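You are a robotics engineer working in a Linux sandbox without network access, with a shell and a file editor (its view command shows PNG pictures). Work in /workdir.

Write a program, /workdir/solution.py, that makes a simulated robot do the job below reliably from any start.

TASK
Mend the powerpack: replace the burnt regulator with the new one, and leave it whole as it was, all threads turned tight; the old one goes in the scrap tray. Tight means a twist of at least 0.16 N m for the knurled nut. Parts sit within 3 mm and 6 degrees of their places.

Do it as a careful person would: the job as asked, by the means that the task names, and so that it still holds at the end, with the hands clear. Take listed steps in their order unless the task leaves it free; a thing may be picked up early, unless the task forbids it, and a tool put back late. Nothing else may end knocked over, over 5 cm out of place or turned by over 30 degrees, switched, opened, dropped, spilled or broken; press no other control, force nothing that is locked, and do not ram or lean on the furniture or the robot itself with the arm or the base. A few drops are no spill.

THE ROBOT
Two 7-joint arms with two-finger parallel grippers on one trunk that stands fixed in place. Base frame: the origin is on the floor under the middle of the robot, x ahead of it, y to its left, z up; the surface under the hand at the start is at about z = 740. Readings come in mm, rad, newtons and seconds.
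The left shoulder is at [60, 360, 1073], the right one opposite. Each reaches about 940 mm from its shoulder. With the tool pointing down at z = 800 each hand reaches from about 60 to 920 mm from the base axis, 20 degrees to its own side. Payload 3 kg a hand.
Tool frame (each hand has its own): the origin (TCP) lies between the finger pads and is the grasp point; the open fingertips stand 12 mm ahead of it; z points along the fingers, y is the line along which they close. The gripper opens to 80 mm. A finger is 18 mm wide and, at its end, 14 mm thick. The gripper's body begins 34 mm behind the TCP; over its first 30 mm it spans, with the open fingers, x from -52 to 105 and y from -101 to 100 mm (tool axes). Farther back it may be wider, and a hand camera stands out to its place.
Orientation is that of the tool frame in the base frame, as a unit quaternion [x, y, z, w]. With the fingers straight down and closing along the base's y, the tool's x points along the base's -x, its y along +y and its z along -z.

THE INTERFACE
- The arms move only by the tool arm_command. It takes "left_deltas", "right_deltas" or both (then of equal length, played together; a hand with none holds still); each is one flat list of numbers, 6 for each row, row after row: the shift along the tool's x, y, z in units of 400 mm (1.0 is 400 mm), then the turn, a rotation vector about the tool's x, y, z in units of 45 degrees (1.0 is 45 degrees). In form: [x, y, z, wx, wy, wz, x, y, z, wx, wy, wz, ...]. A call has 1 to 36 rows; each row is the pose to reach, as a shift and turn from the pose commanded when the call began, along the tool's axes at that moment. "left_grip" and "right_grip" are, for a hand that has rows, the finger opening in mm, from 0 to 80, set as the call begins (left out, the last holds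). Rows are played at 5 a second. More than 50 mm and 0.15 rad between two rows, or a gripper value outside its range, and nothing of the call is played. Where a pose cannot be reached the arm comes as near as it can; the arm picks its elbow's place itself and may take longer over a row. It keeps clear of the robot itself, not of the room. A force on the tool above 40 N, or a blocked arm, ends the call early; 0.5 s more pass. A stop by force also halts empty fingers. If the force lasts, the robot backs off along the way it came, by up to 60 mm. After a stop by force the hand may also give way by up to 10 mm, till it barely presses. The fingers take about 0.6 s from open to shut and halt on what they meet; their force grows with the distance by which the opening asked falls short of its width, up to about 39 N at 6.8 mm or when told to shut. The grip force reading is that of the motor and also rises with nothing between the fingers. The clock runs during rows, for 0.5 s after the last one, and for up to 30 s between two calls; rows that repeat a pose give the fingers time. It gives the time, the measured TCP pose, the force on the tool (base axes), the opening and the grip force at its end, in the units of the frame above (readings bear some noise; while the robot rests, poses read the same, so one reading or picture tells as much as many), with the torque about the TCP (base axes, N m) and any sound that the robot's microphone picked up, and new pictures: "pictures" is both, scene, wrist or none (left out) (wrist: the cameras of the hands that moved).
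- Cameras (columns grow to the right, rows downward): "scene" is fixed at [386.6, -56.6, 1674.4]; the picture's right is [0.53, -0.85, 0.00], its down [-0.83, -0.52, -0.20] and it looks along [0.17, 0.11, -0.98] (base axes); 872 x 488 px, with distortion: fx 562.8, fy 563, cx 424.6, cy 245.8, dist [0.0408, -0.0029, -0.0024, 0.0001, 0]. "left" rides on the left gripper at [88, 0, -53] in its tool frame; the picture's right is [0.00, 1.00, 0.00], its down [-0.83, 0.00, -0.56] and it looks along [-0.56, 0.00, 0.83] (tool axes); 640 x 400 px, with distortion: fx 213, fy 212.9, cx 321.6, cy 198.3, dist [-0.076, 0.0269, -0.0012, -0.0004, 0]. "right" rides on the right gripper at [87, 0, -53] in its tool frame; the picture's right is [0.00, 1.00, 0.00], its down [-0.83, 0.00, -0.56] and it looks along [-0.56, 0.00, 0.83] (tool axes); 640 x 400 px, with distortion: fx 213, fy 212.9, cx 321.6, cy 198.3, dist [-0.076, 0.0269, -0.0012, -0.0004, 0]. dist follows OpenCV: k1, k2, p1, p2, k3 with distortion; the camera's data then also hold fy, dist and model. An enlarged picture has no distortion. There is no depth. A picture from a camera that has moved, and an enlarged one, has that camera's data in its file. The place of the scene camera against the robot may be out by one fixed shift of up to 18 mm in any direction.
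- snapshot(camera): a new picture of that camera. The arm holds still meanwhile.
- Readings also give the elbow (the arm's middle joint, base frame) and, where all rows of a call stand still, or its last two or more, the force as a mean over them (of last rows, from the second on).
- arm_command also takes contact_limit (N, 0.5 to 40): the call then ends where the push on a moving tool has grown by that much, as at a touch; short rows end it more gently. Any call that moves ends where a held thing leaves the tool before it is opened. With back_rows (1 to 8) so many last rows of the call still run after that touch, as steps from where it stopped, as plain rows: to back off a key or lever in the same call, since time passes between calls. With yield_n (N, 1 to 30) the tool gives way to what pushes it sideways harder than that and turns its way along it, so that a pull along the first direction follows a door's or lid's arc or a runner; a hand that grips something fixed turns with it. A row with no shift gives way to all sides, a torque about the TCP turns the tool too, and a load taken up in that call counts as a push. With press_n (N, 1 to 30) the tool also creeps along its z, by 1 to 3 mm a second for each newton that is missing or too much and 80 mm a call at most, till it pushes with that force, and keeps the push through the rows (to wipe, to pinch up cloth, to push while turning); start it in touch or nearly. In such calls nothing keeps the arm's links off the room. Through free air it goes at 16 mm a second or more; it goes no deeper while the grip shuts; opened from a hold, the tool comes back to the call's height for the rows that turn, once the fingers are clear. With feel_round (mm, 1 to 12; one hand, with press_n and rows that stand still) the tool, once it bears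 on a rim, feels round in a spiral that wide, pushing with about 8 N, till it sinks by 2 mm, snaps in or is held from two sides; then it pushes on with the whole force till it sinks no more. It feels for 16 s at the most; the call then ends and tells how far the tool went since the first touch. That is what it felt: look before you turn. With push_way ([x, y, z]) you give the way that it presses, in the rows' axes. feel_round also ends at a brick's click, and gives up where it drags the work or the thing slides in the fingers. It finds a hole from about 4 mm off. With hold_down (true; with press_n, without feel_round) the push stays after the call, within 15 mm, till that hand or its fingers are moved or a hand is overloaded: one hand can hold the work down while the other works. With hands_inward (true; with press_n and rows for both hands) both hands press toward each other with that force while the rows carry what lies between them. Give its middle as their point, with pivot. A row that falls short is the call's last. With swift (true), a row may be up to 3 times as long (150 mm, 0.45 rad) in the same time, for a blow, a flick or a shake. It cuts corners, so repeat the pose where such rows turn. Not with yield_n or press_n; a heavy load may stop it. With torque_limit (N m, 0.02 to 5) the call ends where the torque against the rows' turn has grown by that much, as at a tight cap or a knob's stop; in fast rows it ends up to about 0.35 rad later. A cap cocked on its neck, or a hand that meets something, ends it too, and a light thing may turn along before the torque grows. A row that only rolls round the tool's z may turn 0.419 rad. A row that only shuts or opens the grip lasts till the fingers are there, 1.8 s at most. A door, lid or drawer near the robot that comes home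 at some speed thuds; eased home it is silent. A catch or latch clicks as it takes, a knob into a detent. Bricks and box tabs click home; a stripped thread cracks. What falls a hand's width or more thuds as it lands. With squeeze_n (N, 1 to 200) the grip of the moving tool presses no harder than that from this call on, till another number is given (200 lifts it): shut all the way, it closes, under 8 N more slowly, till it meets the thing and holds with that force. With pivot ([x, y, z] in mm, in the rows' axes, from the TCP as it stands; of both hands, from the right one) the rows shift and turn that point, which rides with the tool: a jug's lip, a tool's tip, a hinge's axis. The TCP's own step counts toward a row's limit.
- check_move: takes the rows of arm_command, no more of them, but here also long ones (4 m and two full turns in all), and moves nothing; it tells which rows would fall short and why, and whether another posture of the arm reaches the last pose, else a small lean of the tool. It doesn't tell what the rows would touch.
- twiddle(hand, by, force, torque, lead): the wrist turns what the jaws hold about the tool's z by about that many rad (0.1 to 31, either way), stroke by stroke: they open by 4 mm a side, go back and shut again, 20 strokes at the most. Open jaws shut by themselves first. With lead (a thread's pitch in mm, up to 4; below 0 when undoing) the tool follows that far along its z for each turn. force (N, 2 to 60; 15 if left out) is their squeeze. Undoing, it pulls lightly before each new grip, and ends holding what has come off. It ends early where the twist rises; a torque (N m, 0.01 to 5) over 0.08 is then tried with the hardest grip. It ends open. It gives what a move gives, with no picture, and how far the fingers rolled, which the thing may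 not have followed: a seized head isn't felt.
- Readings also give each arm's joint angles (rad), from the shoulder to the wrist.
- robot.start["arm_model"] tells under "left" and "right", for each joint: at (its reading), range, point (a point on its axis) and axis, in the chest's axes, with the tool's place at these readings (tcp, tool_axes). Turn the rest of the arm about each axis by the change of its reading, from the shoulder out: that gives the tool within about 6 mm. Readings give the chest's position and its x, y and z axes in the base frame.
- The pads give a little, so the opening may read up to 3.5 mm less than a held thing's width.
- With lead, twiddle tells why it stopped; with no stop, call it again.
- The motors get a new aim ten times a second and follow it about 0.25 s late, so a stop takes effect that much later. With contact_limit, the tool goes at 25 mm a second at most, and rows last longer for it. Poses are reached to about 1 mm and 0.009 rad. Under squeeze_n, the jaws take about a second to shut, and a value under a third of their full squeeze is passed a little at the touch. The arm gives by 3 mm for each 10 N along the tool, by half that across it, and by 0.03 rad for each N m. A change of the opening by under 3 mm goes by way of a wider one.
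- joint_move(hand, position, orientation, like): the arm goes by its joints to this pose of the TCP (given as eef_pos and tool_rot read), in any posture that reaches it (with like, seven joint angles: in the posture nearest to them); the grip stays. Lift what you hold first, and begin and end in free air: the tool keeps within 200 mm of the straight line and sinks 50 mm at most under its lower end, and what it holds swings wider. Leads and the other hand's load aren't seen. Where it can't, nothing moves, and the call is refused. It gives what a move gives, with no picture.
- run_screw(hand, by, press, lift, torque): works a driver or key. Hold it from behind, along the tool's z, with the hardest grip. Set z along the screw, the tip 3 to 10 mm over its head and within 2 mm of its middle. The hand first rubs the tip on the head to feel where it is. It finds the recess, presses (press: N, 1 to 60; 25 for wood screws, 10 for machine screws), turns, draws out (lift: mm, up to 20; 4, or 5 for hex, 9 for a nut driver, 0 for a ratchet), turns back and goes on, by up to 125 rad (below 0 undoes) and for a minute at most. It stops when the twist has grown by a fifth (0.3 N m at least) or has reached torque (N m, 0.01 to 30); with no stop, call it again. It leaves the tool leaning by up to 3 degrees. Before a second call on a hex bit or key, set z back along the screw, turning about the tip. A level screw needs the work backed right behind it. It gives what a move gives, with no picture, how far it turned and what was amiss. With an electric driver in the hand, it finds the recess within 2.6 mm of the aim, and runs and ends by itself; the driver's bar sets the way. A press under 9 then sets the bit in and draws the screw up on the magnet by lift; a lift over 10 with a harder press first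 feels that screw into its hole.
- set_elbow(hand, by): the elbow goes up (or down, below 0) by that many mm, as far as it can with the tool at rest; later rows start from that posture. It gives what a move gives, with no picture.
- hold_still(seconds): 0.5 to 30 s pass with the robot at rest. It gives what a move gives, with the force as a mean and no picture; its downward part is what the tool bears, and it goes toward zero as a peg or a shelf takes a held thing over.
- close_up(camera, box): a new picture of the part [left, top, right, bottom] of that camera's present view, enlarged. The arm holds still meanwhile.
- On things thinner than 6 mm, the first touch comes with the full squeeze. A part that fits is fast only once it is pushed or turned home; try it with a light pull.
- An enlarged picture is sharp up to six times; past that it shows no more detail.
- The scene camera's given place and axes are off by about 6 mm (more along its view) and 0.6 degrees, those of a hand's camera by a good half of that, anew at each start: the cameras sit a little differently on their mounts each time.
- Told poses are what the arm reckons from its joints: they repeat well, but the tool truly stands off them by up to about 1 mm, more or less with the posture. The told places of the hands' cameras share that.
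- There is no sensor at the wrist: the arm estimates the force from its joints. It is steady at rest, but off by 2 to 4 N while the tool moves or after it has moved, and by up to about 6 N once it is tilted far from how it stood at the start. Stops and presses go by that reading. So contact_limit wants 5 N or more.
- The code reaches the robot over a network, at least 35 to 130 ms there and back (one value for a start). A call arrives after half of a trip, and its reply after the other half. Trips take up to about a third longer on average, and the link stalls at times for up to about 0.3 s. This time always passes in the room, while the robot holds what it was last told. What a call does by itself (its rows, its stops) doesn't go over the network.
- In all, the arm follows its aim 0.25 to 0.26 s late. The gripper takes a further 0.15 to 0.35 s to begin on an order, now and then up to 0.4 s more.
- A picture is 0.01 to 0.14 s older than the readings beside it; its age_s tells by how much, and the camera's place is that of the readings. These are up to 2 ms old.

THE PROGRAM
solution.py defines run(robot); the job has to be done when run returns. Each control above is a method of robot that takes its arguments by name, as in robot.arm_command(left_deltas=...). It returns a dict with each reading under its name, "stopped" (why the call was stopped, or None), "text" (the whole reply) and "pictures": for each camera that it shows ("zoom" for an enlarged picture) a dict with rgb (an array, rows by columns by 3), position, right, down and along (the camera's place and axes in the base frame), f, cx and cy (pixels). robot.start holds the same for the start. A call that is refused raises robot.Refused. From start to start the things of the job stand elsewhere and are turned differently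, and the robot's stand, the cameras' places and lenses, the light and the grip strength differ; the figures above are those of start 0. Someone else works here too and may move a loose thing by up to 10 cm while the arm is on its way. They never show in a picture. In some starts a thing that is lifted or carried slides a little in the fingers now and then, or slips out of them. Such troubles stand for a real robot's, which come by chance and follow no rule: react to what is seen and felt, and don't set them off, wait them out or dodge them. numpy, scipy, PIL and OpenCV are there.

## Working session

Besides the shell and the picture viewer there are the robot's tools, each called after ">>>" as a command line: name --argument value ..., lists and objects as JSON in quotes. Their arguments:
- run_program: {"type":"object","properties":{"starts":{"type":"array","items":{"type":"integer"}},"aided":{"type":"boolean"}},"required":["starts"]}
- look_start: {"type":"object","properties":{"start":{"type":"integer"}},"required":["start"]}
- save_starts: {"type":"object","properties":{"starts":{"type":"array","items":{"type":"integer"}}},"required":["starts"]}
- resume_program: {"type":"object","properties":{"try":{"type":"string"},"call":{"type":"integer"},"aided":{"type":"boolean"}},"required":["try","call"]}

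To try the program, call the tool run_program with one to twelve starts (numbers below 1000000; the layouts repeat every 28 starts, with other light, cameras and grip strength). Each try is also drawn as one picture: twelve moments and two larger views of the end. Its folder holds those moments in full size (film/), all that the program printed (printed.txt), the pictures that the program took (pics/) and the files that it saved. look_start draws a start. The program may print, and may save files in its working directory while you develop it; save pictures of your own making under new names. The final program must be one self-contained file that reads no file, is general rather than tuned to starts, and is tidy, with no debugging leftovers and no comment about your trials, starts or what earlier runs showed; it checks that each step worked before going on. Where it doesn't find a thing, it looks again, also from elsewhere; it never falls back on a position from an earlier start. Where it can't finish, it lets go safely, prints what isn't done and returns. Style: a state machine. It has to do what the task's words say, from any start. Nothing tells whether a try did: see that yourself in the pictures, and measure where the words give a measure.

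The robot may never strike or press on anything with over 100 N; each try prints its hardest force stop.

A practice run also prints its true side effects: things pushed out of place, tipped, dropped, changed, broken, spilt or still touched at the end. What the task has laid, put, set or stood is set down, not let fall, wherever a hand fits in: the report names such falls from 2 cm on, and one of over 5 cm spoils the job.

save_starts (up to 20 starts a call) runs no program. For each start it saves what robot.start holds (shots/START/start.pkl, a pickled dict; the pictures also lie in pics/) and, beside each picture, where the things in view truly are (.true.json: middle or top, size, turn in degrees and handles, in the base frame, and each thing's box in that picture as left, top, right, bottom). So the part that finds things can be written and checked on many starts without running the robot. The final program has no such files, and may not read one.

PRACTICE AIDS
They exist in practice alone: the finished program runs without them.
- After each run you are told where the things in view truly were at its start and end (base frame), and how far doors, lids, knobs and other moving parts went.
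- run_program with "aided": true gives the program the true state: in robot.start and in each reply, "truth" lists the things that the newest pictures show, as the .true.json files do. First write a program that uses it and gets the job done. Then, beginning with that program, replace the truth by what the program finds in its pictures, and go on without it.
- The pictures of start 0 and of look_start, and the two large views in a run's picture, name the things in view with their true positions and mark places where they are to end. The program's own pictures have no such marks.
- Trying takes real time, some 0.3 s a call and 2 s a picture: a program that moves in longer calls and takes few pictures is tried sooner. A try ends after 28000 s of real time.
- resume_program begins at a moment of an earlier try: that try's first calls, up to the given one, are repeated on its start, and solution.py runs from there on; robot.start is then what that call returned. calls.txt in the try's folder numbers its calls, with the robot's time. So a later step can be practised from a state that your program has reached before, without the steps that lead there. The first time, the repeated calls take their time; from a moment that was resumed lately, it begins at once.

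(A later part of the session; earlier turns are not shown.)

```bash
cd /workdir && cat dev/src/50_plan* dev/src/35_find* dev/src/25_things*
```

```text
# ---------------------------------------------------------------- planning

RELAY_COST = 12.0       # what it is worth to spare laying a thing down on its way
HEIGHT_WORTH = 2.5      # heights are known better than places, so a gap over a thing counts for more
NUT_OPENING = 32        # narrow enough for the fingers to pass the cover's vent
LONGEST_SHIFT = 42.0    # how far the pack may be moved to make room for the hand


@dataclass
class Grasp:
    arm: Arm
    hold: np.ndarray    # the tool's pose in the thing's frame, once the fingers are shut
    width: float        # of the thing between the shut fingers
    opening: int = NUT_OPENING
    skew: float = 0.0   # how far the fingers turn the thing as they shut
    lean: float = 0.0   # how far the tool leans about the line that they shut along
    cost: float = 0.0

    def tool(self, pose):
        """Where the open hand goes to take a thing at this pose."""
        return spun(pose @ self.hold, self.skew)


@dataclass
class Plan:
    grasp: Grasp = None
    goal: np.ndarray = None
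    cost: float = math.inf
    relay: bool = False


@dataclass
class Strokes:
    arm: Arm = None
    first: float = 0.0  # the tool's heading where an undoing stroke begins
    last: float = 0.0   # and where it ends
    cost: float = math.inf


def is_upright(grasp):
    """Whether a grasp leans little enough for work on the pack."""
    return abs(grasp.lean) < 11 * DEG


def room(points, things):
    """How far the nearest of the points keeps off these things; points lie along the last but one axis."""
    least = np.full(points.shape[:-2], np.inf)
    for thing in things:
        x, y, z = np.moveaxis(carry(inverse(thing.pose), points)[..., None], -2, 0)
        at_x, at_y, length, width, top = np.transpose(thing.blocks)
        beside = np.maximum(np.abs(x - at_x) - length / 2, np.abs(y - at_y) - width / 2)
        gaps = np.maximum(beside, HEIGHT_WORTH * (z - top))
        least = np.minimum(least, gaps.min((-1, -2)))
    return least


def poses_at(places, turns):
    """Each of the turns at each of the places."""
    poses = np.tile(np.array(turns), (len(places), 1, 1, 1))
    poses[..., :3, 3] = places[:, None]
    return poses.reshape(-1, 4, 4)


def carry_all(poses, points):
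    return points @ poses[:, :3, :3].transpose(0, 2, 1) + poses[:, None, :3, 3]


class Scene:
    """What is known of the table and its things, and how the arms can get at them."""

    def __init__(self, arms):
        self.arms, self.table = arms, None
        self.base, self.cover, self.nut = make_base(), make_cover(), make_nut()
        self.sink, self.tray = make_sink(), make_tray()
        self.old = make_regulator("burnt regulator", BROWN, SOOTY, LIGHTER, DARKER, DARKER)
        self.new = make_regulator("new regulator", BLUE, WHITE, MORE_RED, -MORE_BLUE, BLUER)
        self.things = [self.base, self.old, self.new, self.sink, self.cover, self.nut, self.tray]
        for thing in (self.old, self.sink, self.cover, self.nut):
            thing.seated = True
        self.undone = 0.0       # the turns by which the nut is undone

    def seat_of(self, thing):
        raised = PITCH * max(self.undone, 0) if thing is self.nut else 0
        return shifted(self.base.pose @ make_pose(thing.seat), UP * raised)

    def anchor(self):
        """The part that shows where the pack stands."""
        return self.cover if self.cover.seated else self.base

    def note(self, thing, pose):
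        """Keep where a thing is; the pack takes its seated parts along."""
        if thing is self.anchor():
            self.base.pose, self.base.lost = levelled(pose, TABLE_Z), False
            for part in self.things:
                if part.seated:
                    part.pose, part.lost = self.seat_of(part), False
        thing.pose, thing.lost = pose, False

    def others(self, thing):
        return [other for other in self.things if other is not thing and not other.lost]

    def heights(self, thing):
        """Over the table, the heights at which a thing's foot may be."""
        if thing.seated:
            return [thing.seat[2]]
        return [0, thing.seat[2], thing.seat[2] + thing.entry] if thing.fallen else [0]

    def on_seat(self, thing, pose):
        miss = offset(self.seat_of(thing), pose)
        turn = miss[3:5] if thing.round else miss[3:]
        return np.linalg.norm(miss[:3]) < 2.5 and np.linalg.norm(turn) < 4 * DEG

    def in_tray(self, thing):
        corners = carry(inverse(self.tray.pose) @ thing.pose, thing.corners())
        return bool(np.all(np.abs(corners) < (65, 50, 25)))

    def on_table(self, thing):
        return not thing.fallen and thing.pose[2, 3] < TABLE_Z + 2

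    def settle(self, thing):
        """Judge whether a fallen thing has come to rest on its seat, or level on something."""
        if thing is not self.nut and self.on_seat(thing, thing.pose):
            thing.seated, thing.fallen = True, False
        elif tilt_of(thing.pose) < (8 if thing.round else 3) * DEG:
            underside, floor = carry(thing.pose, thing.underside() * 0.7), TABLE_Z
            for other in self.others(thing):
                x, y, _ = carry(inverse(other.pose), underside).T
                for at_x, at_y, length, width, top in other.blocks:
                    if np.any((np.abs(x - at_x) < length / 2) & (np.abs(y - at_y) < width / 2)):
                        floor = max(floor, other.pose[2, 3] + top)
            if abs(thing.pose[2, 3] - floor) < 6:
                thing.pose, thing.fallen = levelled(thing.pose, floor), False

    def wall_cost(self, points):
        wall = self.table.to_wall(points).min()
        return math.inf if wall < 4 else (max(18 - wall, 0) / 3) ** 2

    def tightness(self, tool, opening, thing):
        """A cost that grows as the hand nears the wall or other things, and is infinite if it would touch."""
        points = carry(tool, hand_points(opening))
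        gap = min(room(points, self.others(thing)), HEIGHT_WORTH * (points[:, 2].min() - TABLE_Z))
        return math.inf if gap < 1.5 else self.wall_cost(points) + max(6 - gap, 0)

    def effort(self, arm, tool, opening, thing):
        strain = float(arm.strain(tool))
        return strain if strain == math.inf else strain + self.tightness(tool, opening, thing)

    @lru_cache
    def grasps(self, thing):
        """Ways to hold a thing from above: turned, skewed to its sides or leaning."""
        x, z, length, width = thing.handle
        own = replace(thing, pose=np.eye(4))
        turns, skews = (range(0, 360, 15), [0]) if thing.round else (range(0, 360, 90), range(-30, 31, 15))
        found = []
        for turn, skew, lean in product(turns, skews, (0, -10, 10, -20, 20, -30, 30)):
            dip = 9 * math.sin(abs(lean) * DEG) - 12 * (1 - math.cos(lean * DEG))
            hold = tool_down((x, 0, z + dip), turn * DEG) @ make_pose(turn=(0, lean * DEG, 0))
            lengthwise = turn % 180 == 90 and not thing.round
            between, beside = (length, width) if lengthwise else (width, length)
            opening = round(between * math.cos(skew * DEG) + beside * math.sin(abs(skew) * DEG) + 9)
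            if room(carry(spun(hold, skew * DEG), hand_points(opening)), [own]) > 1.5:
                cost = 0.4 * abs(lean) + abs(skew) + 7 * lengthwise + (turn != 0) * x / 25
                found += [Grasp(arm, hold, between, opening, skew * DEG, lean * DEG, cost)
                          for arm in self.arms]
        return found

    def table_spots(self, thing, reserved=()):
        """Poses on the table for a thing, with costs that keep it handy and out of the way."""
        places = self.table.grid(16).reshape(-1, 3)
        yaws = yaw_of(thing.pose) + np.arange(0, 360, 15) * DEG
        poses = poses_at(places, [flat_pose(0, 0, 0, yaw) for yaw in yaws])
        length, width, height = thing.size
        points = carry_all(poses, box_points(spaced(length / 2, 30), spaced(width / 2, 30), [0]))
        rim = self.table.to_rim(points).min(1)
        costs = np.where(rim > 25, (np.maximum(70 - rim, 0) / 20) ** 2, np.inf)
        costs += (np.maximum(125 - self.table.to_wall(poses[:, :3, 3]), 0) / 20) ** 2
        costs += np.linalg.norm(poses[:, :2, 3] - thing.pose[:2, 3], axis=1) / 100
        for other in (*self.others(thing), *reserved):
            if not other.seated:
                gap = room(points, [replace(other, blocks=[(0, 0, *other.size)])])
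                wanted = 85 if (height > 50) != (other.size[2] > 50) else 50
                costs += np.where(gap > 18, (np.maximum(wanted - gap, 0) / 15) ** 2, np.inf)
        return poses[np.isfinite(costs)], costs[np.isfinite(costs)]

    def nut_spots(self, nut):
        """Table spots that leave the best one to the cover, which is harder to place."""
        plan = self.plan(self.cover, self.table_spots(self.cover), is_upright)
        return self.table_spots(nut, [replace(self.cover, pose=plan.goal, seated=False)])

    def tray_spots(self, thing):
        """Poses in the tray, level or tipped towards a shoulder so that a hand reaches further."""
        places = carry(self.tray.pose, box_points(spaced(36, 9), spaced(21, 7), [4]))
        poses, costs = [], []
        for arm, lean in [(self.arms[0], 0), *product(self.arms, (8, 16, 24))]:
            axis = np.cross(UP, arm.shoulder - self.tray.pose[:3, 3])
            tipped = make_pose(turn=axis / np.linalg.norm(axis) * lean * DEG)
            some = poses_at(places, [tipped @ spun(self.tray.pose, turn * DEG) for turn in range(0, 360, 15)])
            corners = carry(inverse(self.tray.pose), carry_all(some, thing.corners()))
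            some[:, 2, 3] += 4 - corners[..., 2].min(1)
            spare = np.min((62, 47) - np.abs(corners[..., :2]), (1, 2))
            poses.append(some[spare > 7])
            costs.append(0.15 * lean + (np.maximum(28 - spare[spare > 7], 0) / 10) ** 2)
        return np.vstack(poses), np.concatenate(costs)

    def seat_spots(self, thing):
        turns = range(0, 360, 15) if thing.round else [0]
        return np.array([spun(self.seat_of(thing), turn * DEG) for turn in turns]), np.zeros(len(turns))

    def takes(self, thing):
        """The grasps that can take a thing where it lies, with what that costs."""
        grasps = [replace(grasp, cost=grasp.cost + 3 * grasp.arm.parked
                          + self.effort(grasp.arm, grasp.tool(thing.pose), grasp.opening, thing))
                  for grasp in self.grasps(thing) if not (thing.seated and grasp.skew)]
        return [grasp for grasp in grasps if grasp.cost < math.inf]

    def cheapest(self, thing, grasps, goals, costs, extra=lambda k: 0):
        """The best pair of a grasp and a goal; extra gives a further cost of the k-th goal."""
        best = Plan()
        for grasp in sorted(grasps, key=lambda grasp: grasp.cost):
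            if grasp.cost + costs.min(initial=np.inf) >= best.cost:
                break
            tools = goals @ grasp.hold
            totals = grasp.cost + costs + grasp.arm.strain(tools)
            for k in np.argsort(totals)[:400]:
                if totals[k] >= best.cost:
                    break
                total = totals[k] + self.tightness(tools[k], round(grasp.width + 9), thing)
                if total < best.cost and total + extra(k) < best.cost:
                    best = Plan(grasp, goals[k], total + extra(k))
        return best

    def resting_place(self, arm, spots):
        """The best of the spots for what the arm holds."""
        grasp = Grasp(arm, inverse(arm.held), arm.width)
        goal = self.cheapest(arm.load, [grasp], *spots).goal
        if goal is None:
            raise Setback(f"there is no place for the {arm.load.name}")
        return goal

    def plan(self, thing, spots, suits):
        """How to bring a thing to one of the spots by a grasp that suits, or else to a handier place."""
        takes = [grasp for grasp in self.takes(thing) if is_upright(grasp) or not thing.seated]
        direct = self.cheapest(thing, filter(suits, takes), *spots)
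        if direct.cost < RELAY_COST:
            return direct
        stops, costs = self.table_spots(thing)
        seconds = [grasp for grasp in self.grasps(thing) if is_upright(grasp) and not grasp.skew and suits(grasp)]
        onward = np.array([self.cheapest(thing, [grasp], *spots).cost + grasp.arm.strain(stops @ grasp.hold)
                           for grasp in seconds])

        @lru_cache(None)
        def cramped(k):
            grasp = seconds[np.argmin(onward[:, k])]
            return self.tightness(stops[k] @ grasp.hold, grasp.opening, thing)

        relay = self.cheapest(thing, takes, stops, costs + onward.min(0) + RELAY_COST, cramped)
        best = min(direct, replace(relay, relay=True), key=lambda plan: plan.cost)
        if best.grasp is None:
            raise Setback(f"no hand can move the {thing.name} from where it lies")
        return best

    def strokes(self):
        """The best way to turn the nut."""
        place = carry(self.seat_of(self.nut), (0, 0, self.nut.handle[1]))
        best = Strokes()
        for arm in self.arms:
            x, y, _ = arm.shoulder - place
            yaws = math.atan2(y, x) + np.arange(*arm.rolls, 5 * DEG)
            costs = [self.effort(arm, tool_down(place, yaw), NUT_OPENING, self.nut) for yaw in yaws]
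            for first, steps in product(range(len(yaws)), range(6, 32)):
                cost = max(costs[first:first + steps + 1]) + 200 / steps + 2 * arm.parked
                if first + steps < len(yaws) and cost < best.cost:
                    best = Strokes(arm, yaws[first], yaws[first + steps], cost)
        return best

    def handiness(self):
        """What the hardest work on the pack costs where it stands: the regulator and the nut."""
        swap = min(grasp.arm.strain(tool) + self.wall_cost(carry(tool, hand_points(grasp.opening)))
                   for grasp in self.grasps(self.old) if grasp.cost < 2
                   for tool in [grasp.tool(self.seat_of(self.old))])
        return swap + self.strokes().cost

    def roomier_place(self, home):
        """A pose of the pack near its home that lets the hands in, or None if it stands well enough."""
        anchor, now = self.anchor(), self.base.pose
        least, best = self.handiness() - 8, None
        if least < 16:
            return None
        loose = [thing for thing in self.others(self.base) if not thing.seated]
        stood = anchor.pose
        for turn, length, spin in product(range(-75, 76, 25), (14, 28, LONGEST_SHIFT), (0, -15, 15)):
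            shift = heading(yaw_of(self.table.pose) - math.pi / 2 + turn * DEG) * length
            pose = shifted(spun(home, spin * DEG), shift)
            if room(carry(pose, self.base.underside()), loose) > 8:
                self.note(anchor, pose @ inverse(now) @ stood)
                cost = self.handiness() + 0.1 * length + 0.1 * abs(spin)
                if cost < least:
                    least, best = cost, pose
        self.note(anchor, stood)
        return best

    def pack_grasp(self, goal):
        """The grasp on the nut by which the closed pack is best moved to this pose."""
        def cost(grasp):
            tool = goal @ inverse(self.base.pose) @ self.nut.pose @ grasp.hold
            return grasp.cost + grasp.arm.strain(tool) + self.wall_cost(carry(tool, hand_points(grasp.opening)))

        grasp = min(self.takes(self.nut), key=cost, default=None)
        if grasp is None or cost(grasp) == math.inf:
            raise Setback("no hand can move the pack from where it stands")
        return grasp

    def lookouts(self):
        """Tool poses high over the table from which to seek things, each with its arm."""
        found = []
        for arm in sorted(self.arms, key=lambda arm: arm.parked):
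            for along in (0, 0.55, -0.55):
                place = carry(self.table.pose, (along * self.table.half[0], -80, 240))
                x, y, _ = arm.shoulder - place
                place += heading(math.atan2(y, x)) * max(math.hypot(x, y) - 720, 0)
                found.append((arm, tool_down(place, math.atan2(y, x))))
        return found


# ---------------------------------------------------------------- finding things

# How far a fit may stray, freedom by freedom.
STANDING = (5, 5, 0.3, 0.003, 0.003, 0.1)   # for a thing that stands on something level
ASKEW = (5, 5, 5, 0.08, 0.08, 0.1)          # for one that need not


class Table:
    """The table top; its frame has x along it and y towards the wall behind it."""

    def __init__(self, pose, half):
        self.pose, self.half = pose, np.array(half, float)

    @staticmethod
    def find(views):
        """The rectangle round the largest green area in these views, or None."""
        cell = 4
        grid = level_grid(np.arange(-200, 1400, cell), np.arange(-1100, 1100, cell)) + UP * TABLE_Z
        green = np.max([view.likeness(GREEN, grid) for view in views], 0) > 0.5
        green = cv2.morphologyEx(green.astype(np.uint8), cv2.MORPH_OPEN, np.ones((5, 5)))
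        count, labels, sizes, _ = cv2.connectedComponentsWithStats(green)
        if count < 2 or sizes[1:, cv2.CC_STAT_AREA].max() * cell ** 2 < 1e5:
            return None
        top = grid[labels == 1 + np.argmax(sizes[1:, cv2.CC_STAT_AREA])][:, :2]
        middle, (length, width), angle = cv2.minAreaRect(top.astype(np.float32))
        if length < width:
            length, width, angle = width, length, angle + 90
        pose = flat_pose(*middle, TABLE_Z, angle * DEG)
        if pose[:2, 1] @ middle < 0:
            pose = spun(pose, math.pi)
        table = Table(pose, (length / 2, width / 2))
        for view in views:
            table.refine(view)
        return table

    def refine(self, view):
        """Match the edge along the wall, where this view shows it from near enough."""
        a, b = self.half
        edge = line((20 - a, b, 0), (a - 20, b, 0), (0, 1, 0), GREENER, 120)
        fit = view.fit(edge, self.pose, (0.01, 4, 0.01, 1e-5, 1e-5, 0.005), reaches=(10, 6, 4, 3))
        if fit.matched >= 25:
            self.pose = fit.pose

    def local(self, points):
        return carry(inverse(self.pose), points)

    def to_wall(self, points):
        return self.half[1] + 2 - self.local(points)[..., 1]

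    def to_rim(self, points):
        return np.min(self.half - np.abs(self.local(points)[..., :2]), -1)

    def grid(self, cell, margin=0.0):
        xs, ys = (np.arange(-half - margin, half + margin, cell) for half in self.half)
        return carry(self.pose, level_grid(xs, ys))


def sightings(view, thing, table, foot):
    """Scores and rough poses where the view's colours suggest the thing, with its foot that high."""
    cell = 3
    grid = table.grid(cell, 30)
    layers = [view.likeness(patch.colour, grid + UP * (foot + patch.centre[2]), 0.25)
              for patch in thing.patches]
    yaws = [0] if thing.round else np.arange(0, 180 if thing.twofold else 360, 7.5) * DEG
    scores = np.ones((len(yaws),) + grid.shape[:2], np.float32)
    for score, yaw in zip(scores, yaws):
        for patch, layer in zip(thing.patches, layers):
            share = cv2.filter2D(layer, -1, patch.kernel(yaw, cell))
            score *= 1 - share if patch.border else share
    best, found = scores.max(0), []
    for _ in range(2):
        cell_at = np.unravel_index(np.argmax(best), best.shape)
        if best[cell_at] < 0.15:
            break
        yaw = yaw_of(table.pose) + yaws[np.argmax(scores[(slice(None), *cell_at)])]
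        found.append((float(best[cell_at]), flat_pose(*grid[cell_at][:2], TABLE_Z + foot, yaw)))
        best[np.linalg.norm(grid - grid[cell_at], axis=2) < thing.size[1]] = 0
    return found


def match(view, thing, guess, doubt, slack):
    """The fit of a thing whose outline lies within doubt (mm) of where the guess puts it."""
    turns = [0] if thing.round else spaced(doubt, 1.6) / (thing.size[0] / 2)
    shifts = box_points(spaced(doubt, 1.6), spaced(doubt, 1.6), [0]) @ guess[:3, :3].T
    starts = [shifted(pose, shift) for turn in turns for pose in [spun(guess, turn)] for shift in shifts]
    fit = view.best_fit(thing.edges, guess, starts, (*slack[:5], 1e-4) if thing.round else slack)
    if thing.twofold and thing.seat and not thing.seated:
        # Only its two holes, one wide and one narrow, tell which way round it lies.
        reverse = view.fit(thing.edges, fit.pose @ flat_pose(0, 0, 0, math.pi), slack)
        if reverse.matched >= fit.matched + 7:
            return reverse
    return fit


# ---------------------------------------------------------------- the things

# Colours, as lowest and highest logs of red/green, blue/green and green, less the table's.
GREEN = (-0.12, -0.12, -1.2), (0.11, 0.12, 0.7)
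BEIGE = (0.24, -0.25, -0.5), (0.46, 0.0, 0.7)
WHITE = (0.12, 0.0, -0.2), (0.42, 0.35, 0.9)
BLUE = (-0.7, 0.3, -1.2), (0.12, 1.0, 0.4)
RED = (0.8, -0.3, -2.0), (2.2, 0.4, 0.2)
BLACK = (0.12, -0.1, -2.5), (0.38, 0.3, -0.4)
GREY = (0.1, 0.0, -1.4), (0.36, 0.25, 0.6)
BROWN = (0.33, -0.15, -1.6), (0.7, 0.12, -0.2)
SOOTY = (0.25, -0.15, -1.8), (0.7, 0.2, 0.1)
YELLOW = (0.35, -1.0, -0.9), (0.75, -0.4, 0.5)
ORANGE = (0.38, -0.45, -1.1), (0.7, -0.15, 0.2)

PITCH = 1.0         # of the nut's thread, in mm a turn
THREAD_TURNS = 6    # from where the nut takes the thread to where it bears on the cover


@dataclass
class Patch:
    """A level rectangle of one colour or, with a border, a band round it of any other."""
    colour: tuple
    centre: tuple
    size: tuple
    border: float = 0.0

    def kernel(self, yaw, cell):
        reach = int((math.hypot(*self.centre[:2]) + math.hypot(*self.size) / 2 + self.border) / cell) + 1
        steps = np.arange(-reach, reach + 1) * cell
        local = carry(flat_pose(0, 0, 0, -yaw), level_grid(steps, steps))[..., :2] - self.centre[:2]
        beyond = np.max(np.abs(local) - np.divide(self.size, 2), -1)
        cells = (beyond > 0) & (beyond <= self.border) if self.border else beyond <= 0
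        return (cells / cells.sum()).astype(np.float32)


@dataclass(eq=False)
class Thing:
    """What a thing looks like, in a frame at the middle of its foot, and where it is."""
    name: str
    size: tuple
    edges: Edges
    patches: list
    blocks: list = None        # (x, y, length, width, top) of the room that it takes up
    handle: tuple = None       # (x, z) of the grasp point, and length and width there
    seat: tuple = None         # its place in the frame of the base
    entry: float = 0.0         # how far over its seat it meets what guides it
    twofold: bool = False      # its outline is the same after half a turn
    round: bool = False
    pose: np.ndarray = None
    seated: bool = False
    lost: bool = True          # it has to be sought
    fallen: bool = False       # it may lie askew, or on top of something

    def __post_init__(self):
        self.blocks = self.blocks or [(0, 0, *self.size)]

    def corners(self, margin=0.0):
        length, width, height = self.size
        a, b = length / 2 + margin, width / 2 + margin
        return box_points((-a, a), (-b, b), (0, height))

    def underside(self):
        length, width, _ = self.size
        return box_points(spaced(length / 2, 12), spaced(width / 2, 12), [0])


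def make_base():
    edges = (rectangle(35.5, 0, 17.7, 79, 70.1, MORE_RED, (12, 10))
             + rectangle(-47.9, 0, 56.3, 16.1, 40, MORE_BLUE, (4, 8))
             + circle(5, 22, 41.85, 4.8, LIGHTER, 12) + circle(5, -22, 41.85, 4.8, LIGHTER, 12)
             + rectangle(0, 0, 11.6, 163.6, 87.6, DARKER, (12, 6), 8, AVERTED))
    patches = [Patch(WHITE, (-48, 0, 56), (14, 36)), Patch(YELLOW, (-48, 0, 56), (24, 66)),
               Patch(ORANGE, (36, 0, 18), (78, 70)),
               Patch(GREEN, (0, 0, 12), (0, 0), 40)]
    blocks = [(0, 0, 164, 88, 18), (-48, 0, 48, 72, 57), (5, 0, 13, 57, 42), (-14, 0, 10, 10, 72),
              (46, 0, 42, 6, 45)]
    return Thing("powerpack base", (164, 88, 72), edges, patches, blocks)


def make_cover():
    edges = (joined(rectangle(47.35 + 6 * k, 0, 65.7, 2.4, 29.8, DARKER, (1, 5), 0.4) for k in range(-3, 4))
             + rectangle(-56.05, 0, 52.7, 38.1, 30.1, MORE_BLUE, (8, 6))
             + rectangle(0, 0, 52.6, 163.55, 87.55, MORE_RED, (12, 8), 8, AVERTED))
    patches = [Patch(BEIGE, (20, 0, 53), (116, 80)), Patch(WHITE, (-56, 0, 53), (34, 26)),
               Patch(BEIGE, (-56, 30, 53), (44, 22)), Patch(BEIGE, (-56, -30, 53), (44, 22)),
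               Patch(BEIGE, (0, 0, 53), (168, 92), 12)]
    return Thing("cover", (164, 88, 66), edges, patches, [(0, 0, 164, 88, 52.7), (47, 0, 50, 40, 66)],
                 handle=(47, 66.8, 50, 40), seat=(0, 0, 12), entry=11)


def make_nut():
    edges = (circle(0, 0, 15, 11.17, DARKER, 36, AVERTED) + circle(0, 0, 15, 2.9, DARKER, 12)
             + circle(0, 0, 4.2, 11.3, DARKER, 36, FACING))
    patches = [Patch(BLACK, (0, 0, 10), (18, 18)), Patch(GREY, (0, 0, 10), (36, 36), 9)]
    return Thing("knurled nut", (23, 23, 15), edges, patches, handle=(0, 14.4, 23, 23),
                 seat=(-14, 0, 64.7), entry=7.3, round=True)


def make_sink():
    edges = (joined(rectangle(0, y, 22, 51.8, 1.9, LIGHTER, (6, 1), 0.5) for y in (-18, -12, -6.2, 6.2, 12, 18))
             + circle(18, 0, 5.1, 3.6, DARKER, 10) + circle(-18, 0, 5.1, 2.4, DARKER, 8))
    patches = [Patch(GREY, (0, 0, 13), (50, 36)), Patch(GREY, (0, 0, 13), (60, 46), 12)]
    return Thing("heat sink", (52, 38, 22), edges, patches, handle=(0, 20, 52, 38),
                 seat=(46, 0, 37), entry=8, twofold=True)


def make_regulator(name, colour, label_colour, label_tint, hole_tint, outline_tint):
    edges = (rectangle(0, 0, 16, 25.1, 26.1, label_tint, (8, 8), 2)
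             + circle(18, 0, 16, 3.55, hole_tint, 12) + circle(-18, 0, 16, 2.36, hole_tint, 10)
             + rectangle(0, 0, 16, 52, 34, outline_tint, (8, 5), 3, AVERTED))
    patches = [Patch(colour, (x, 0, 16), (12, 30)) for x in (-19, 19)]
    patches += [Patch(label_colour, (0, 0, 16), (20, 20)), Patch(colour, (0, 0, 12), (58, 40), 12)]
    return Thing(name, (52, 34, 16), edges, patches, handle=(0, 18, 52, 34),
                 seat=(46, 0, 21), entry=24, twofold=True)


def make_tray():
    edges = (rectangle(0, 0, 24, 130, 100, REDDER, (12, 10), 10, AVERTED)
             + rectangle(0, 0, 1, 126, 97, REDDER, (12, 10), 10, FACING))
    patches = [Patch(RED, (0, 0, 24), (128, 98)), Patch(RED, (0, 0, 1), (124, 94)),
               Patch(RED, (0, 0, 13), (134, 104), 15)]
    blocks = [(x, 0, 4, 100, 25) for x in (-63, 63)] + [(0, y, 130, 4, 25) for y in (-48, 48)]
    return Thing("scrap tray", (130, 100, 25), edges, patches, blocks + [(0, 0, 130, 100, 4)], twofold=True)
```

```bash
cd /workdir && python3 dev/sum.py runs/020_start* 2>&1 | head -300
```

```text
### 020_start0  625.5 #475 END real 839
   SURVEY #5 glance cover share 1.00/132 step [0.8 0.8 0.0] -2.4 ERR [2.0 1.2 0.0] yaw 0.3 tilt 0.2/0
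   FIT_NEW #249 l 22 {cl: 9} [699.7 -39.1 802.4] yaw 20 F [0.7 -0.2 0.9] Tz 0.01 gap 33.3 22.3 STOP row 7 (left hand): the force on the tool changed by as much as was asked; the c
   FIT_NEW #249 lower new regulator height 24.7 off [1.0 0.3 24.7 -0.0 -0.2 -0.0]
   FIT_NEW #253 l 22 {cl: 9} [702.1 -38.4 803.9] yaw 20 F [0.5 -0.3 0.6] Tz -0.03 gap 33.3 22.1 STOP row 6 (left hand): the force on the tool changed by as much as was asked; the c
   FIT_NEW #253 lower new regulator height 26.2 off [-0.8 0.5 26.2 -0.0 0.3 -0.0]
   FIT_NEW #257 l 22 {cl: 9} [699.6 -38.3 778.6] yaw 20 F [0.6 -1.4 0.6] Tz 0.13 gap 33.3 22.7 STOP row 22 (left hand): the force on the tool changed by as much as was asked; the
   FIT_SINK #280 l 12 {cl: 9} [697.7 -39.8 796.4] yaw -159 F [0.8 0.1 1.2] Tz 0.03 gap 37.7 23.0 STOP row 12 (left hand): the force on the tool changed by as much as was asked; the
   FIT_COVER #301 l 14 {cl: 9} [696.1 -40.4 818.6] yaw -160 F [1.4 -0.6 0.9] Tz 0.07 gap 39.5 38.8 STOP row 14 (left hand): the force on the tool changed by as much as was asked; the
   FIT_COVER #301 lower cover height 1.3 off [-0.1 0.5 1.3 -0.0 -0.0 -0.1]
   START_NUT #324 r 11 {cl: 9} [754.7 -19.4 825.0] yaw -173 F [0.8 0.9 0.9] Tz 0.24 gap 23.0 23.5 STOP row 11 (right hand): the force on the tool changed by as much as was asked; the
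### 020_start10  544.1 #366 END real 757
   SURVEY #5 glance cover share 1.00/132 step [-0.9 0.7 0.3] -2.5 ERR [2.5 0.1 0.3] yaw 0.3 tilt 0.2/0
   SURVEY #7 glance scrap tray share 0.69/32 step [4.9 7.3 0.0] 0.2 ERR [3.7 1.8 0.0] yaw -0.1 tilt 0.1/0
   SCRAP_OLD #154 l 3 {} [675.3 -93.9 814.5] yaw 102 F [0.0 0.4 0.8] Tz 0.03 gap 0.0 24.2 STOP row 2 (left hand): the held thing left the tool; the commanded pose is now the
   SCRAP_OLD #154 !!!!! SETBACK the left arm stopped lifting the burnt regulator: row 2 (left hand): the held thing left the tool; the commanded pose is now the measured one
   SCRAP_OLD #159 glance burnt regulator share 0.47/75 NONE step [3.1 -3.9 -3.3] -1.2 ERR [5.7 -9.4 -24.3] yaw 1.5 tilt 3.5/0
   SCRAP_OLD #174 glance scrap tray share 0.88/34 step [-1.2 -3.9 -0.0] -0.1 ERR [2.5 -2.2 0.0] yaw -0.1 tilt 0.1/0 load
   FIT_COVER #247 r 14 {cl: 9} [675.3 -93.5 819.2] yaw -78 F [-0.3 -0.7 -0.2] Tz -0.13 gap 39.7 30.9 STOP row 14 (right hand): the force on the tool changed by as much as was asked; the
   START_NUT #269 r 11 {cl: 9} [663.3 -34.0 826.8] yaw -21 F [-1.5 -0.6 1.2] Tz -0.14 gap 23.4 23.5 STOP row 11 (right hand): the force on the tool changed by as much as was asked; the
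### 020_start11  522.2 #377 END real 730
   SURVEY #6 glance new regulator share 1.00/67 step [2.0 0.7 0.1] 177.2 ERR [-3.1 0.2 0.1] yaw -0.5 tilt 0.0/0
   FIT_NEW #160 plan new regulator left turn -90 lean 10 skew 0 cost 32 RELAY [789 232 740]
   FIT_NEW #161 !!!!! SETBACK the left arm stopped on its way: out of reach
   FIT_NEW #161 plan new regulator left turn -90 lean 10 skew 0 cost 32 RELAY [789 232 740]
   FIT_NEW #162 !!!!! SETBACK the left arm stopped on its way: out of reach
   FIT_NEW #162 plan new regulator left turn -90 lean 10 skew 0 cost 32 RELAY [789 232 740]
   FIT_NEW #163 !!!!! SETBACK the left arm stopped on its way: out of reach
   FIT_NEW #163 plan new regulator left turn -90 lean 10 skew 0 cost 32 RELAY [789 232 740]
   FIT_NEW #164 !!!!! SETBACK the left arm stopped on its way: out of reach
   FIT_NEW #164 plan new regulator left turn -90 lean 10 skew 0 cost 32 RELAY [789 232 740]
   FIT_NEW #165 !!!!! SETBACK the left arm stopped on its way: out of reach
   FIT_NEW #165 plan new regulator left turn -90 lean 10 skew 0 cost 32 RELAY [789 232 740]
   FIT_NEW #173 l 5 {} [779.7 55.1 854.6] yaw 35 F [-0.1 -1.7 -0.4] Tz 0.06 gap 7.0 0.1 STOP row 5 (left hand): the held thing left the tool; the commanded pose is now the
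   FIT_NEW #173 !!!!! SETBACK the left arm stopped lifting the new regulator: row 5 (left hand): the held thing left the tool; the commanded pose is now the measured one
   FIT_NEW #178 plan new regulator left turn 90 lean 10 skew 0 cost 34 RELAY [800 243 740]
   START_NUT #277 load knurled nut share 0.78/40 step [-0.1 -0.0 0.0] [-0.1 0.1 -0.0] ERR [-1.9 0.5 0.6] yaw 0.0 tilt 0.1/0
   START_NUT #281 l 11 {cl: 9} [646.2 19.2 824.8] yaw 151 F [0.8 -1.5 -1.1] Tz 0.05 gap 22.9 23.9 STOP row 10 (left hand): the force on the tool changed by as much as was asked; the
### 020_start12  534.1 #384 END real 762
   SURVEY #7 glance scrap tray share 0.73/44 step [-2.1 3.6 -0.1] -0.1 ERR [-3.7 0.3 -0.1] yaw -0.0 tilt 0.1/0
   SCRAP_OLD #147 l 6 {cl: 12} [667.1 -34.5 806.4] yaw -140 F [1.8 0.7 -1.4] Tz -0.11 gap 13.8 0.1 STOP row 6 (left hand): the held thing left the tool; the commanded pose is now the
   SCRAP_OLD #147 !!!!! SETBACK the left arm stopped lifting the burnt regulator: row 6 (left hand): the held thing left the tool; the commanded pose is now the measured one
   SCRAP_OLD #152 glance burnt regulator share 0.25/75 NONE step [-2.3 1.5 0.9] 1.0 ERR [0.4 4.4 -20.1] yaw -1.5 tilt 3.4/0
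   SCRAP_OLD #164 l 3 {} [666.2 -34.3 852.9] yaw -140 F [-1.1 0.9 1.4] Tz -0.08 gap 0.0 27.6 STOP row 3 (left hand): the held thing left the tool; the commanded pose is now the
   SCRAP_OLD #164 !!!!! SETBACK the left arm stopped lifting the burnt regulator: row 3 (left hand): the held thing left the tool; the commanded pose is now the measured one
   SCRAP_OLD #177 l 3 {} [665.8 -34.2 852.9] yaw -141 F [-0.4 -0.5 1.5] Tz 0.06 gap 13.4 0.2 STOP row 3 (left hand): the held thing left the tool; the commanded pose is now the
   SCRAP_OLD #177 !!!!! SETBACK the left arm stopped lifting the burnt regulator: row 3 (left hand): the held thing left the tool; the commanded pose is now the measured one
   SCRAP_OLD #179 glance burnt regulator share 0.37/67 NONE step [-3.0 2.0 2.6] -12.7 ERR [-3.8 3.0 2.6] yaw -12.7 tilt 3.7/18
   SCRAP_OLD #180 glance burnt regulator share 0.20/66 NONE step [-7.3 -3.7 -1.7] -8.1 ERR [-101.4 73.6 -1.7] yaw 29.5 tilt 4.8/18
   SCRAP_OLD #181 glance burnt regulator share 0.40/67 NONE step [1.0 -0.5 1.0] 5.6 ERR [-1.9 -18.6 22.0] yaw -1.9 tilt 4.2/18
   SCRAP_OLD #182 glance burnt regulator share 0.16/62 NONE step [-5.8 -4.8 -1.4] -3.8 ERR [-89.3 44.9 19.6] yaw 33.8 tilt 2.3/18
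   SCRAP_OLD #183 glance burnt regulator share 0.19/63 NONE step [-1.0 -1.4 -2.7] 11.7 ERR [-71.8 10.2 42.3] yaw 71.7 tilt 0.5/18
   FIT_COVER #271 l 14 {cl: 9} [665.8 -35.7 817.6] yaw -141 F [1.6 -1.2 1.5] Tz 0.04 gap 39.8 35.8 STOP row 14 (left hand): the force on the tool changed by as much as was asked; the
   START_NUT #293 l 11 {cl: 9} [712.4 3.3 825.7] yaw 137 F [1.2 -0.1 2.4] Tz 0.02 gap 23.0 22.6 STOP row 11 (left hand): the force on the tool changed by as much as was asked; the
### 020_start2  509.1 #380 END real 751
   UNDO_NUT #92 load knurled nut share 0.40/40 step [0.0 0.0 0.0] [0.0 0.0 0.0] ERR [-0.0 -0.0 0.2] yaw 0.0 tilt 0.2/0
   FIT_NEW #165 glance new regulator share 1.00/75 step [1.7 1.3 -0.3] -0.1 ERR [-0.1 2.2 -0.3] yaw 0.0 tilt 0.1/0
   FIT_SINK #187 !!!!! SETBACK the heat sink lies otherwise than was planned for
   FIT_SINK #198 load heat sink share 0.70/94 step [-5.6 0.0 1.8] [0.1 1.7 -0.2] ERR [3.1 -3.9 -3.3] yaw -0.2 tilt 1.4/0
   START_NUT #243 r 10 {} [679.3 -27.4 885.4] yaw -91 F [-0.3 0.3 -0.2] Tz 0.11 gap 0.0 19.8 STOP row 10 (right hand): the held thing left the tool; the commanded pose is now th ['heard: thud']
   START_NUT #243 !!!!! SETBACK the right arm stopped on its way: row 10 (right hand): the held thing left the tool; the commanded pose is now the measured one
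   START_NUT #245 glance knurled nut share 0.21/47 NONE step [1.6 7.9 -0.3] 0.0 ERR [-145.9 15.8 -0.3] yaw 0.0 tilt 5.0/0
   START_NUT #246 glance knurled nut share 0.20/46 NONE step [0.1 1.4 0.1] 0.0 ERR [-185.5 26.3 0.1] yaw 0.0 tilt 2.3/0
   START_NUT #247 glance knurled nut share 0.23/39 NONE step [0.0 5.6 1.4] -0.0 ERR [-60.6 -10.1 73.4] yaw 0.0 tilt 0.6/0
   START_NUT #248 glance knurled nut share 0.32/44 NONE step [2.2 4.5 1.6] -0.0 ERR [-69.0 -9.1 66.3] yaw 0.0 tilt 3.2/0
   START_NUT #249 glance knurled nut share 0.15/47 NONE step [-8.0 -3.3 2.9] 0.0 ERR [44.2 101.6 67.6] yaw 0.0 tilt 2.8/0
   START_NUT #254 plan knurled nut right turn -15 lean 10 skew 0 cost 17 RELAY [544 -93 740]
   START_NUT #285 load knurled nut share 0.51/41 step [-0.2 -0.0 0.2] [-0.0 0.7 -0.0] ERR [-0.4 1.3 -0.5] yaw 0.0 tilt 0.7/1
   START_NUT #289 r 11 {cl: 9} [725.0 -7.5 825.1] yaw -76 F [-0.9 0.7 0.3] Tz 0.00 gap 23.4 21.5 STOP row 10 (right hand): the force on the tool changed by as much as was asked; the
### 020_start20  519.1 #379 END real 719
   SURVEY #5 glance cover share 1.00/132 step [0.3 3.7 -0.3] -0.8 ERR [-2.1 1.1 -0.3] yaw -0.2 tilt 0.3/0
   SURVEY #6 glance new regulator share 1.00/67 step [1.6 1.2 0.2] 178.2 ERR [-2.0 0.9 0.2] yaw 0.4 tilt 0.0/0
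   SURVEY #7 glance scrap tray share 1.00/32 step [-0.9 0.3 0.1] -1.5 ERR [-2.2 0.7 0.1] yaw 179.6 tilt 0.1/0
   MAKE_ROOM #7 roomier [-6 -27 0 0 0 -15]
   UNDO_NUT #106 load knurled nut share 0.50/40 step [0.1 -0.1 -0.6] [0.1 -0.4 -0.0] ERR [-1.1 -0.2 0.8] yaw 0.0 tilt 0.4/3
   UNDO_NUT #108 load knurled nut share 0.50/40 step [0.1 -0.0 -0.0] [0.1 -0.4 -0.0] ERR [-1.1 -0.1 1.4] yaw 0.0 tilt 0.4/3
   UNDO_NUT #110 load knurled nut share 0.50/40 step [0.0 0.0 0.0] [0.1 -0.1 -0.0] ERR [-0.8 0.2 1.0] yaw 0.0 tilt 0.1/3
   SCRAP_OLD #164 glance scrap tray share 0.91/35 step [1.2 0.2 -0.3] 0.3 ERR [-1.0 1.0 -0.3] yaw 179.9 tilt 0.1/0 load
   SCRAP_OLD #174 glance scrap tray share 0.82/44 step [0.7 -0.7 -0.1] -0.0 ERR [-0.3 0.3 -0.3] yaw 179.9 tilt 0.1/0
   FIT_COVER #234 l 14 {cl: 9} [619.6 -60.2 818.6] yaw 67 F [-0.7 -0.1 1.9] Tz -0.02 gap 39.7 29.4 STOP row 14 (left hand): the force on the tool changed by as much as was asked; the
   START_NUT #256 l 11 {cl: 9} [643.1 -4.2 825.5] yaw 164 F [-0.1 -0.5 1.2] Tz 0.06 gap 23.1 22.4 STOP row 11 (left hand): the force on the tool changed by as much as was asked; the
### 020_start27  508.1 #368 END real 748
   SURVEY #7 glance scrap tray share 0.82/44 step [-4.9 3.7 0.5] 0.3 ERR [-2.0 0.3 0.5] yaw 0.3 tilt 0.3/0
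   MAKE_ROOM #7 roomier [38 -17 0 0 0 0]
   FIT_COVER #236 r 14 {cl: 9} [702.1 -96.0 817.5] yaw -151 F [-0.3 -1.4 -0.6] Tz 0.15 gap 39.4 43.7 STOP row 14 (right hand): the force on the tool changed by as much as was asked; the
   START_NUT #258 r 11 {cl: 9} [755.7 -67.4 825.9] yaw -86 F [-1.2 -4.4 1.4] Tz 0.19 gap 22.6 24.8 STOP row 11 (right hand): the force on the tool changed by as much as was asked; the
### 020_start3  501.3 #340 END real 733
   SURVEY #7 glance scrap tray share 0.50/44 step [-1.7 -1.3 0.0] -2.7 ERR [0.8 0.4 0.0] yaw 0.4 tilt 0.0/0
   UNDO_NUT #101 load knurled nut share 0.85/41 step [0.1 0.0 -0.1] [0.1 -0.1 0.0] ERR [2.0 -0.1 -0.5] yaw 0.0 tilt 0.4/0
   FIT_NEW #184 r 22 {cl: 9} [475.6 -565.5 779.8] yaw -171 F [-0.6 -0.3 0.4] Tz -0.03 gap 33.5 21.2 STOP row 21 (right hand): the force on the tool changed by as much as was asked; the
   FIT_SINK #203 glance powerpack base share 1.00/48 step [-2.4 -0.1 0.1] 0.0 ERR [-2.1 -0.4 0.2] yaw 0.4 tilt 0.1/0 load
   FIT_SINK #206 r 12 {cl: 9} [476.6 -565.3 797.2] yaw -171 F [-1.1 0.1 0.3] Tz 0.03 gap 37.5 21.5 STOP row 12 (right hand): the force on the tool changed by as much as was asked; the
   FIT_COVER #227 r 14 {cl: 9} [475.9 -565.7 819.4] yaw -171 F [0.2 -0.5 0.5] Tz 0.03 gap 39.5 34.8 STOP row 14 (right hand): the force on the tool changed by as much as was asked; the
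   START_NUT #245 load knurled nut share 0.57/40 step [-0.2 0.0 0.0] [-0.0 1.0 -0.0] ERR [0.3 1.7 -0.2] yaw 0.0 tilt 0.9/1
   START_NUT #249 r 11 {cl: 9} [534.9 -556.2 825.4] yaw -111 F [-1.6 -1.3 0.9] Tz 0.08 gap 23.0 20.5 STOP row 10 (right hand): the force on the tool changed by as much as was asked; the
### 020_start4  553.2 #404 END real 757
   MAKE_ROOM #7 roomier [-19 -21 0 0 0 0]
   FIT_NEW #181 plan new regulator left turn 0 lean 0 skew 0 cost 14 RELAY [510 -128 740]
   FIT_NEW #217 load new regulator share 0.64/61 step [-0.0 -0.0 0.0] [0.0 0.0 0.0] ERR [0.1 -0.1 0.1] yaw 0.4 tilt 0.3/0
   START_NUT #281 l 11 {cl: 9} [677.7 -30.5 824.8] yaw -176 F [0.0 2.8 0.8] Tz 0.00 gap 22.9 22.8 STOP row 9 (left hand): the force on the tool changed by as much as was asked; the c
### 020_start5  469.8 #342 END real 691
   SURVEY #5 glance cover share 1.00/132 step [0.6 0.3 0.4] -0.0 ERR [1.2 -1.9 0.4] yaw 0.2 tilt 0.2/0
   FIT_NEW #183 glance powerpack base share 1.00/48 step [-2.1 -1.2 0.1] -0.0 ERR [-2.6 -0.3 -0.4] yaw 0.4 tilt 0.1/0 load
   FIT_SINK #208 r 12 {cl: 9} [690.2 -81.4 796.1] yaw -149 F [1.0 -1.0 3.0] Tz 0.14 gap 37.6 24.9 STOP row 12 (right hand): the force on the tool changed by as much as was asked; the
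   FIT_COVER #229 r 14 {cl: 9} [689.1 -81.8 819.6] yaw -150 F [0.8 -0.4 3.4] Tz 0.20 gap 39.5 41.9 STOP row 14 (right hand): the force on the tool changed by as much as was asked; the
   START_NUT #251 r 11 {cl: 9} [741.6 -51.1 825.9] yaw -84 F [-0.1 -1.4 3.9] Tz 0.06 gap 22.8 23.7 STOP row 10 (right hand): the force on the tool changed by as much as was asked; the
### 020_start6  566.0 #361 END real 783
   SURVEY #5 glance cover share 0.97/132 step [3.7 1.6 0.4] 2.3 ERR [0.5 2.7 0.4] yaw -0.1 tilt 0.3/0
   SURVEY #6 glance new regulator share 1.00/67 step [2.1 0.6 0.2] -1.6 ERR [0.8 2.1 0.2] yaw -0.0 tilt 0.1/0
   SURVEY #7 glance scrap tray share 0.61/44 step [-6.4 4.1 -0.0] -0.2 ERR [1.8 -0.8 -0.0] yaw -0.1 tilt 0.2/0
   FIT_SINK #202 r 12 {cl: 9} [634.4 -21.9 796.4] yaw -110 F [-0.8 -0.7 1.7] Tz 0.00 gap 37.8 21.9 STOP row 11 (right hand): the force on the tool changed by as much as was asked; the
   FIT_COVER #223 r 14 {cl: 9} [634.3 -23.0 819.2] yaw -111 F [0.8 -0.5 0.6] Tz 0.15 gap 39.4 36.3 STOP row 14 (right hand): the force on the tool changed by as much as was asked; the
   START_NUT #228 plan knurled nut left turn 15 lean 0 skew 0 cost 19 RELAY [590 -159 740]
   START_NUT #261 load knurled nut share 0.56/39 step [-0.2 -0.1 0.0] [-0.1 0.5 -0.0] ERR [0.1 -0.5 0.9] yaw 0.0 tilt 1.0/1
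### 020_start8  561.3 #417 END real 806
   MAKE_ROOM #7 roomier [-4 -42 0 0 0 -15]
   SCRAP_OLD #184 glance scrap tray share 0.77/44 step [-0.3 -0.2 -0.1] -0.0 ERR [-1.9 0.1 -0.3] yaw 0.4 tilt 0.2/0
   FIT_NEW #201 l 22 {cl: 9} [557.0 -111.5 778.8] yaw -145 F [-1.3 0.3 1.7] Tz 0.07 gap 33.3 25.1 STOP row 22 (left hand): the force on the tool changed by as much as was asked; the
   FIT_SINK #223 l 12 {cl: 9} [557.6 -110.7 796.4] yaw -145 F [-1.0 0.1 0.7] Tz 0.06 gap 37.6 24.9 STOP row 12 (left hand): the force on the tool changed by as much as was asked; the
   FIT_COVER #244 l 14 {cl: 9} [557.1 -111.8 818.7] yaw -145 F [-4.0 -0.5 1.1] Tz 0.03 gap 39.4 42.9 STOP row 14 (left hand): the force on the tool changed by as much as was asked; the
   START_NUT #254 TRUTH moved knurled nut [582.0, 186.0, 747.0] 157.0 -> [631.0, 129.0, 747.0] 154.0 0
   START_NUT #255 glance knurled nut share 0.00/46 NONE step [0.0 0.0 0.0] 0.0 ERR [-49.4 56.9 0.0] yaw 0.0 tilt 0.0/0
   START_NUT #257 glance knurled nut share 0.23/47 NONE step [2.8 0.7 -0.1] -0.0 ERR [-79.9 153.5 -0.1] yaw 0.0 tilt 0.0/0
   START_NUT #258 glance knurled nut share 0.30/47 NONE step [3.5 -7.5 0.1] -0.0 ERR [-58.4 -105.1 0.1] yaw 0.0 tilt 0.0/0
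   START_NUT #262 !!!!! SETBACK the knurled nut was not where it had been seen
   START_NUT #279 l 11 {cl: 9} [607.1 -77.1 824.5] yaw -157 F [-1.6 -0.1 1.8] Tz 0.00 gap 23.2 26.6 STOP row 10 (left hand): the force on the tool changed by as much as was asked; the
```

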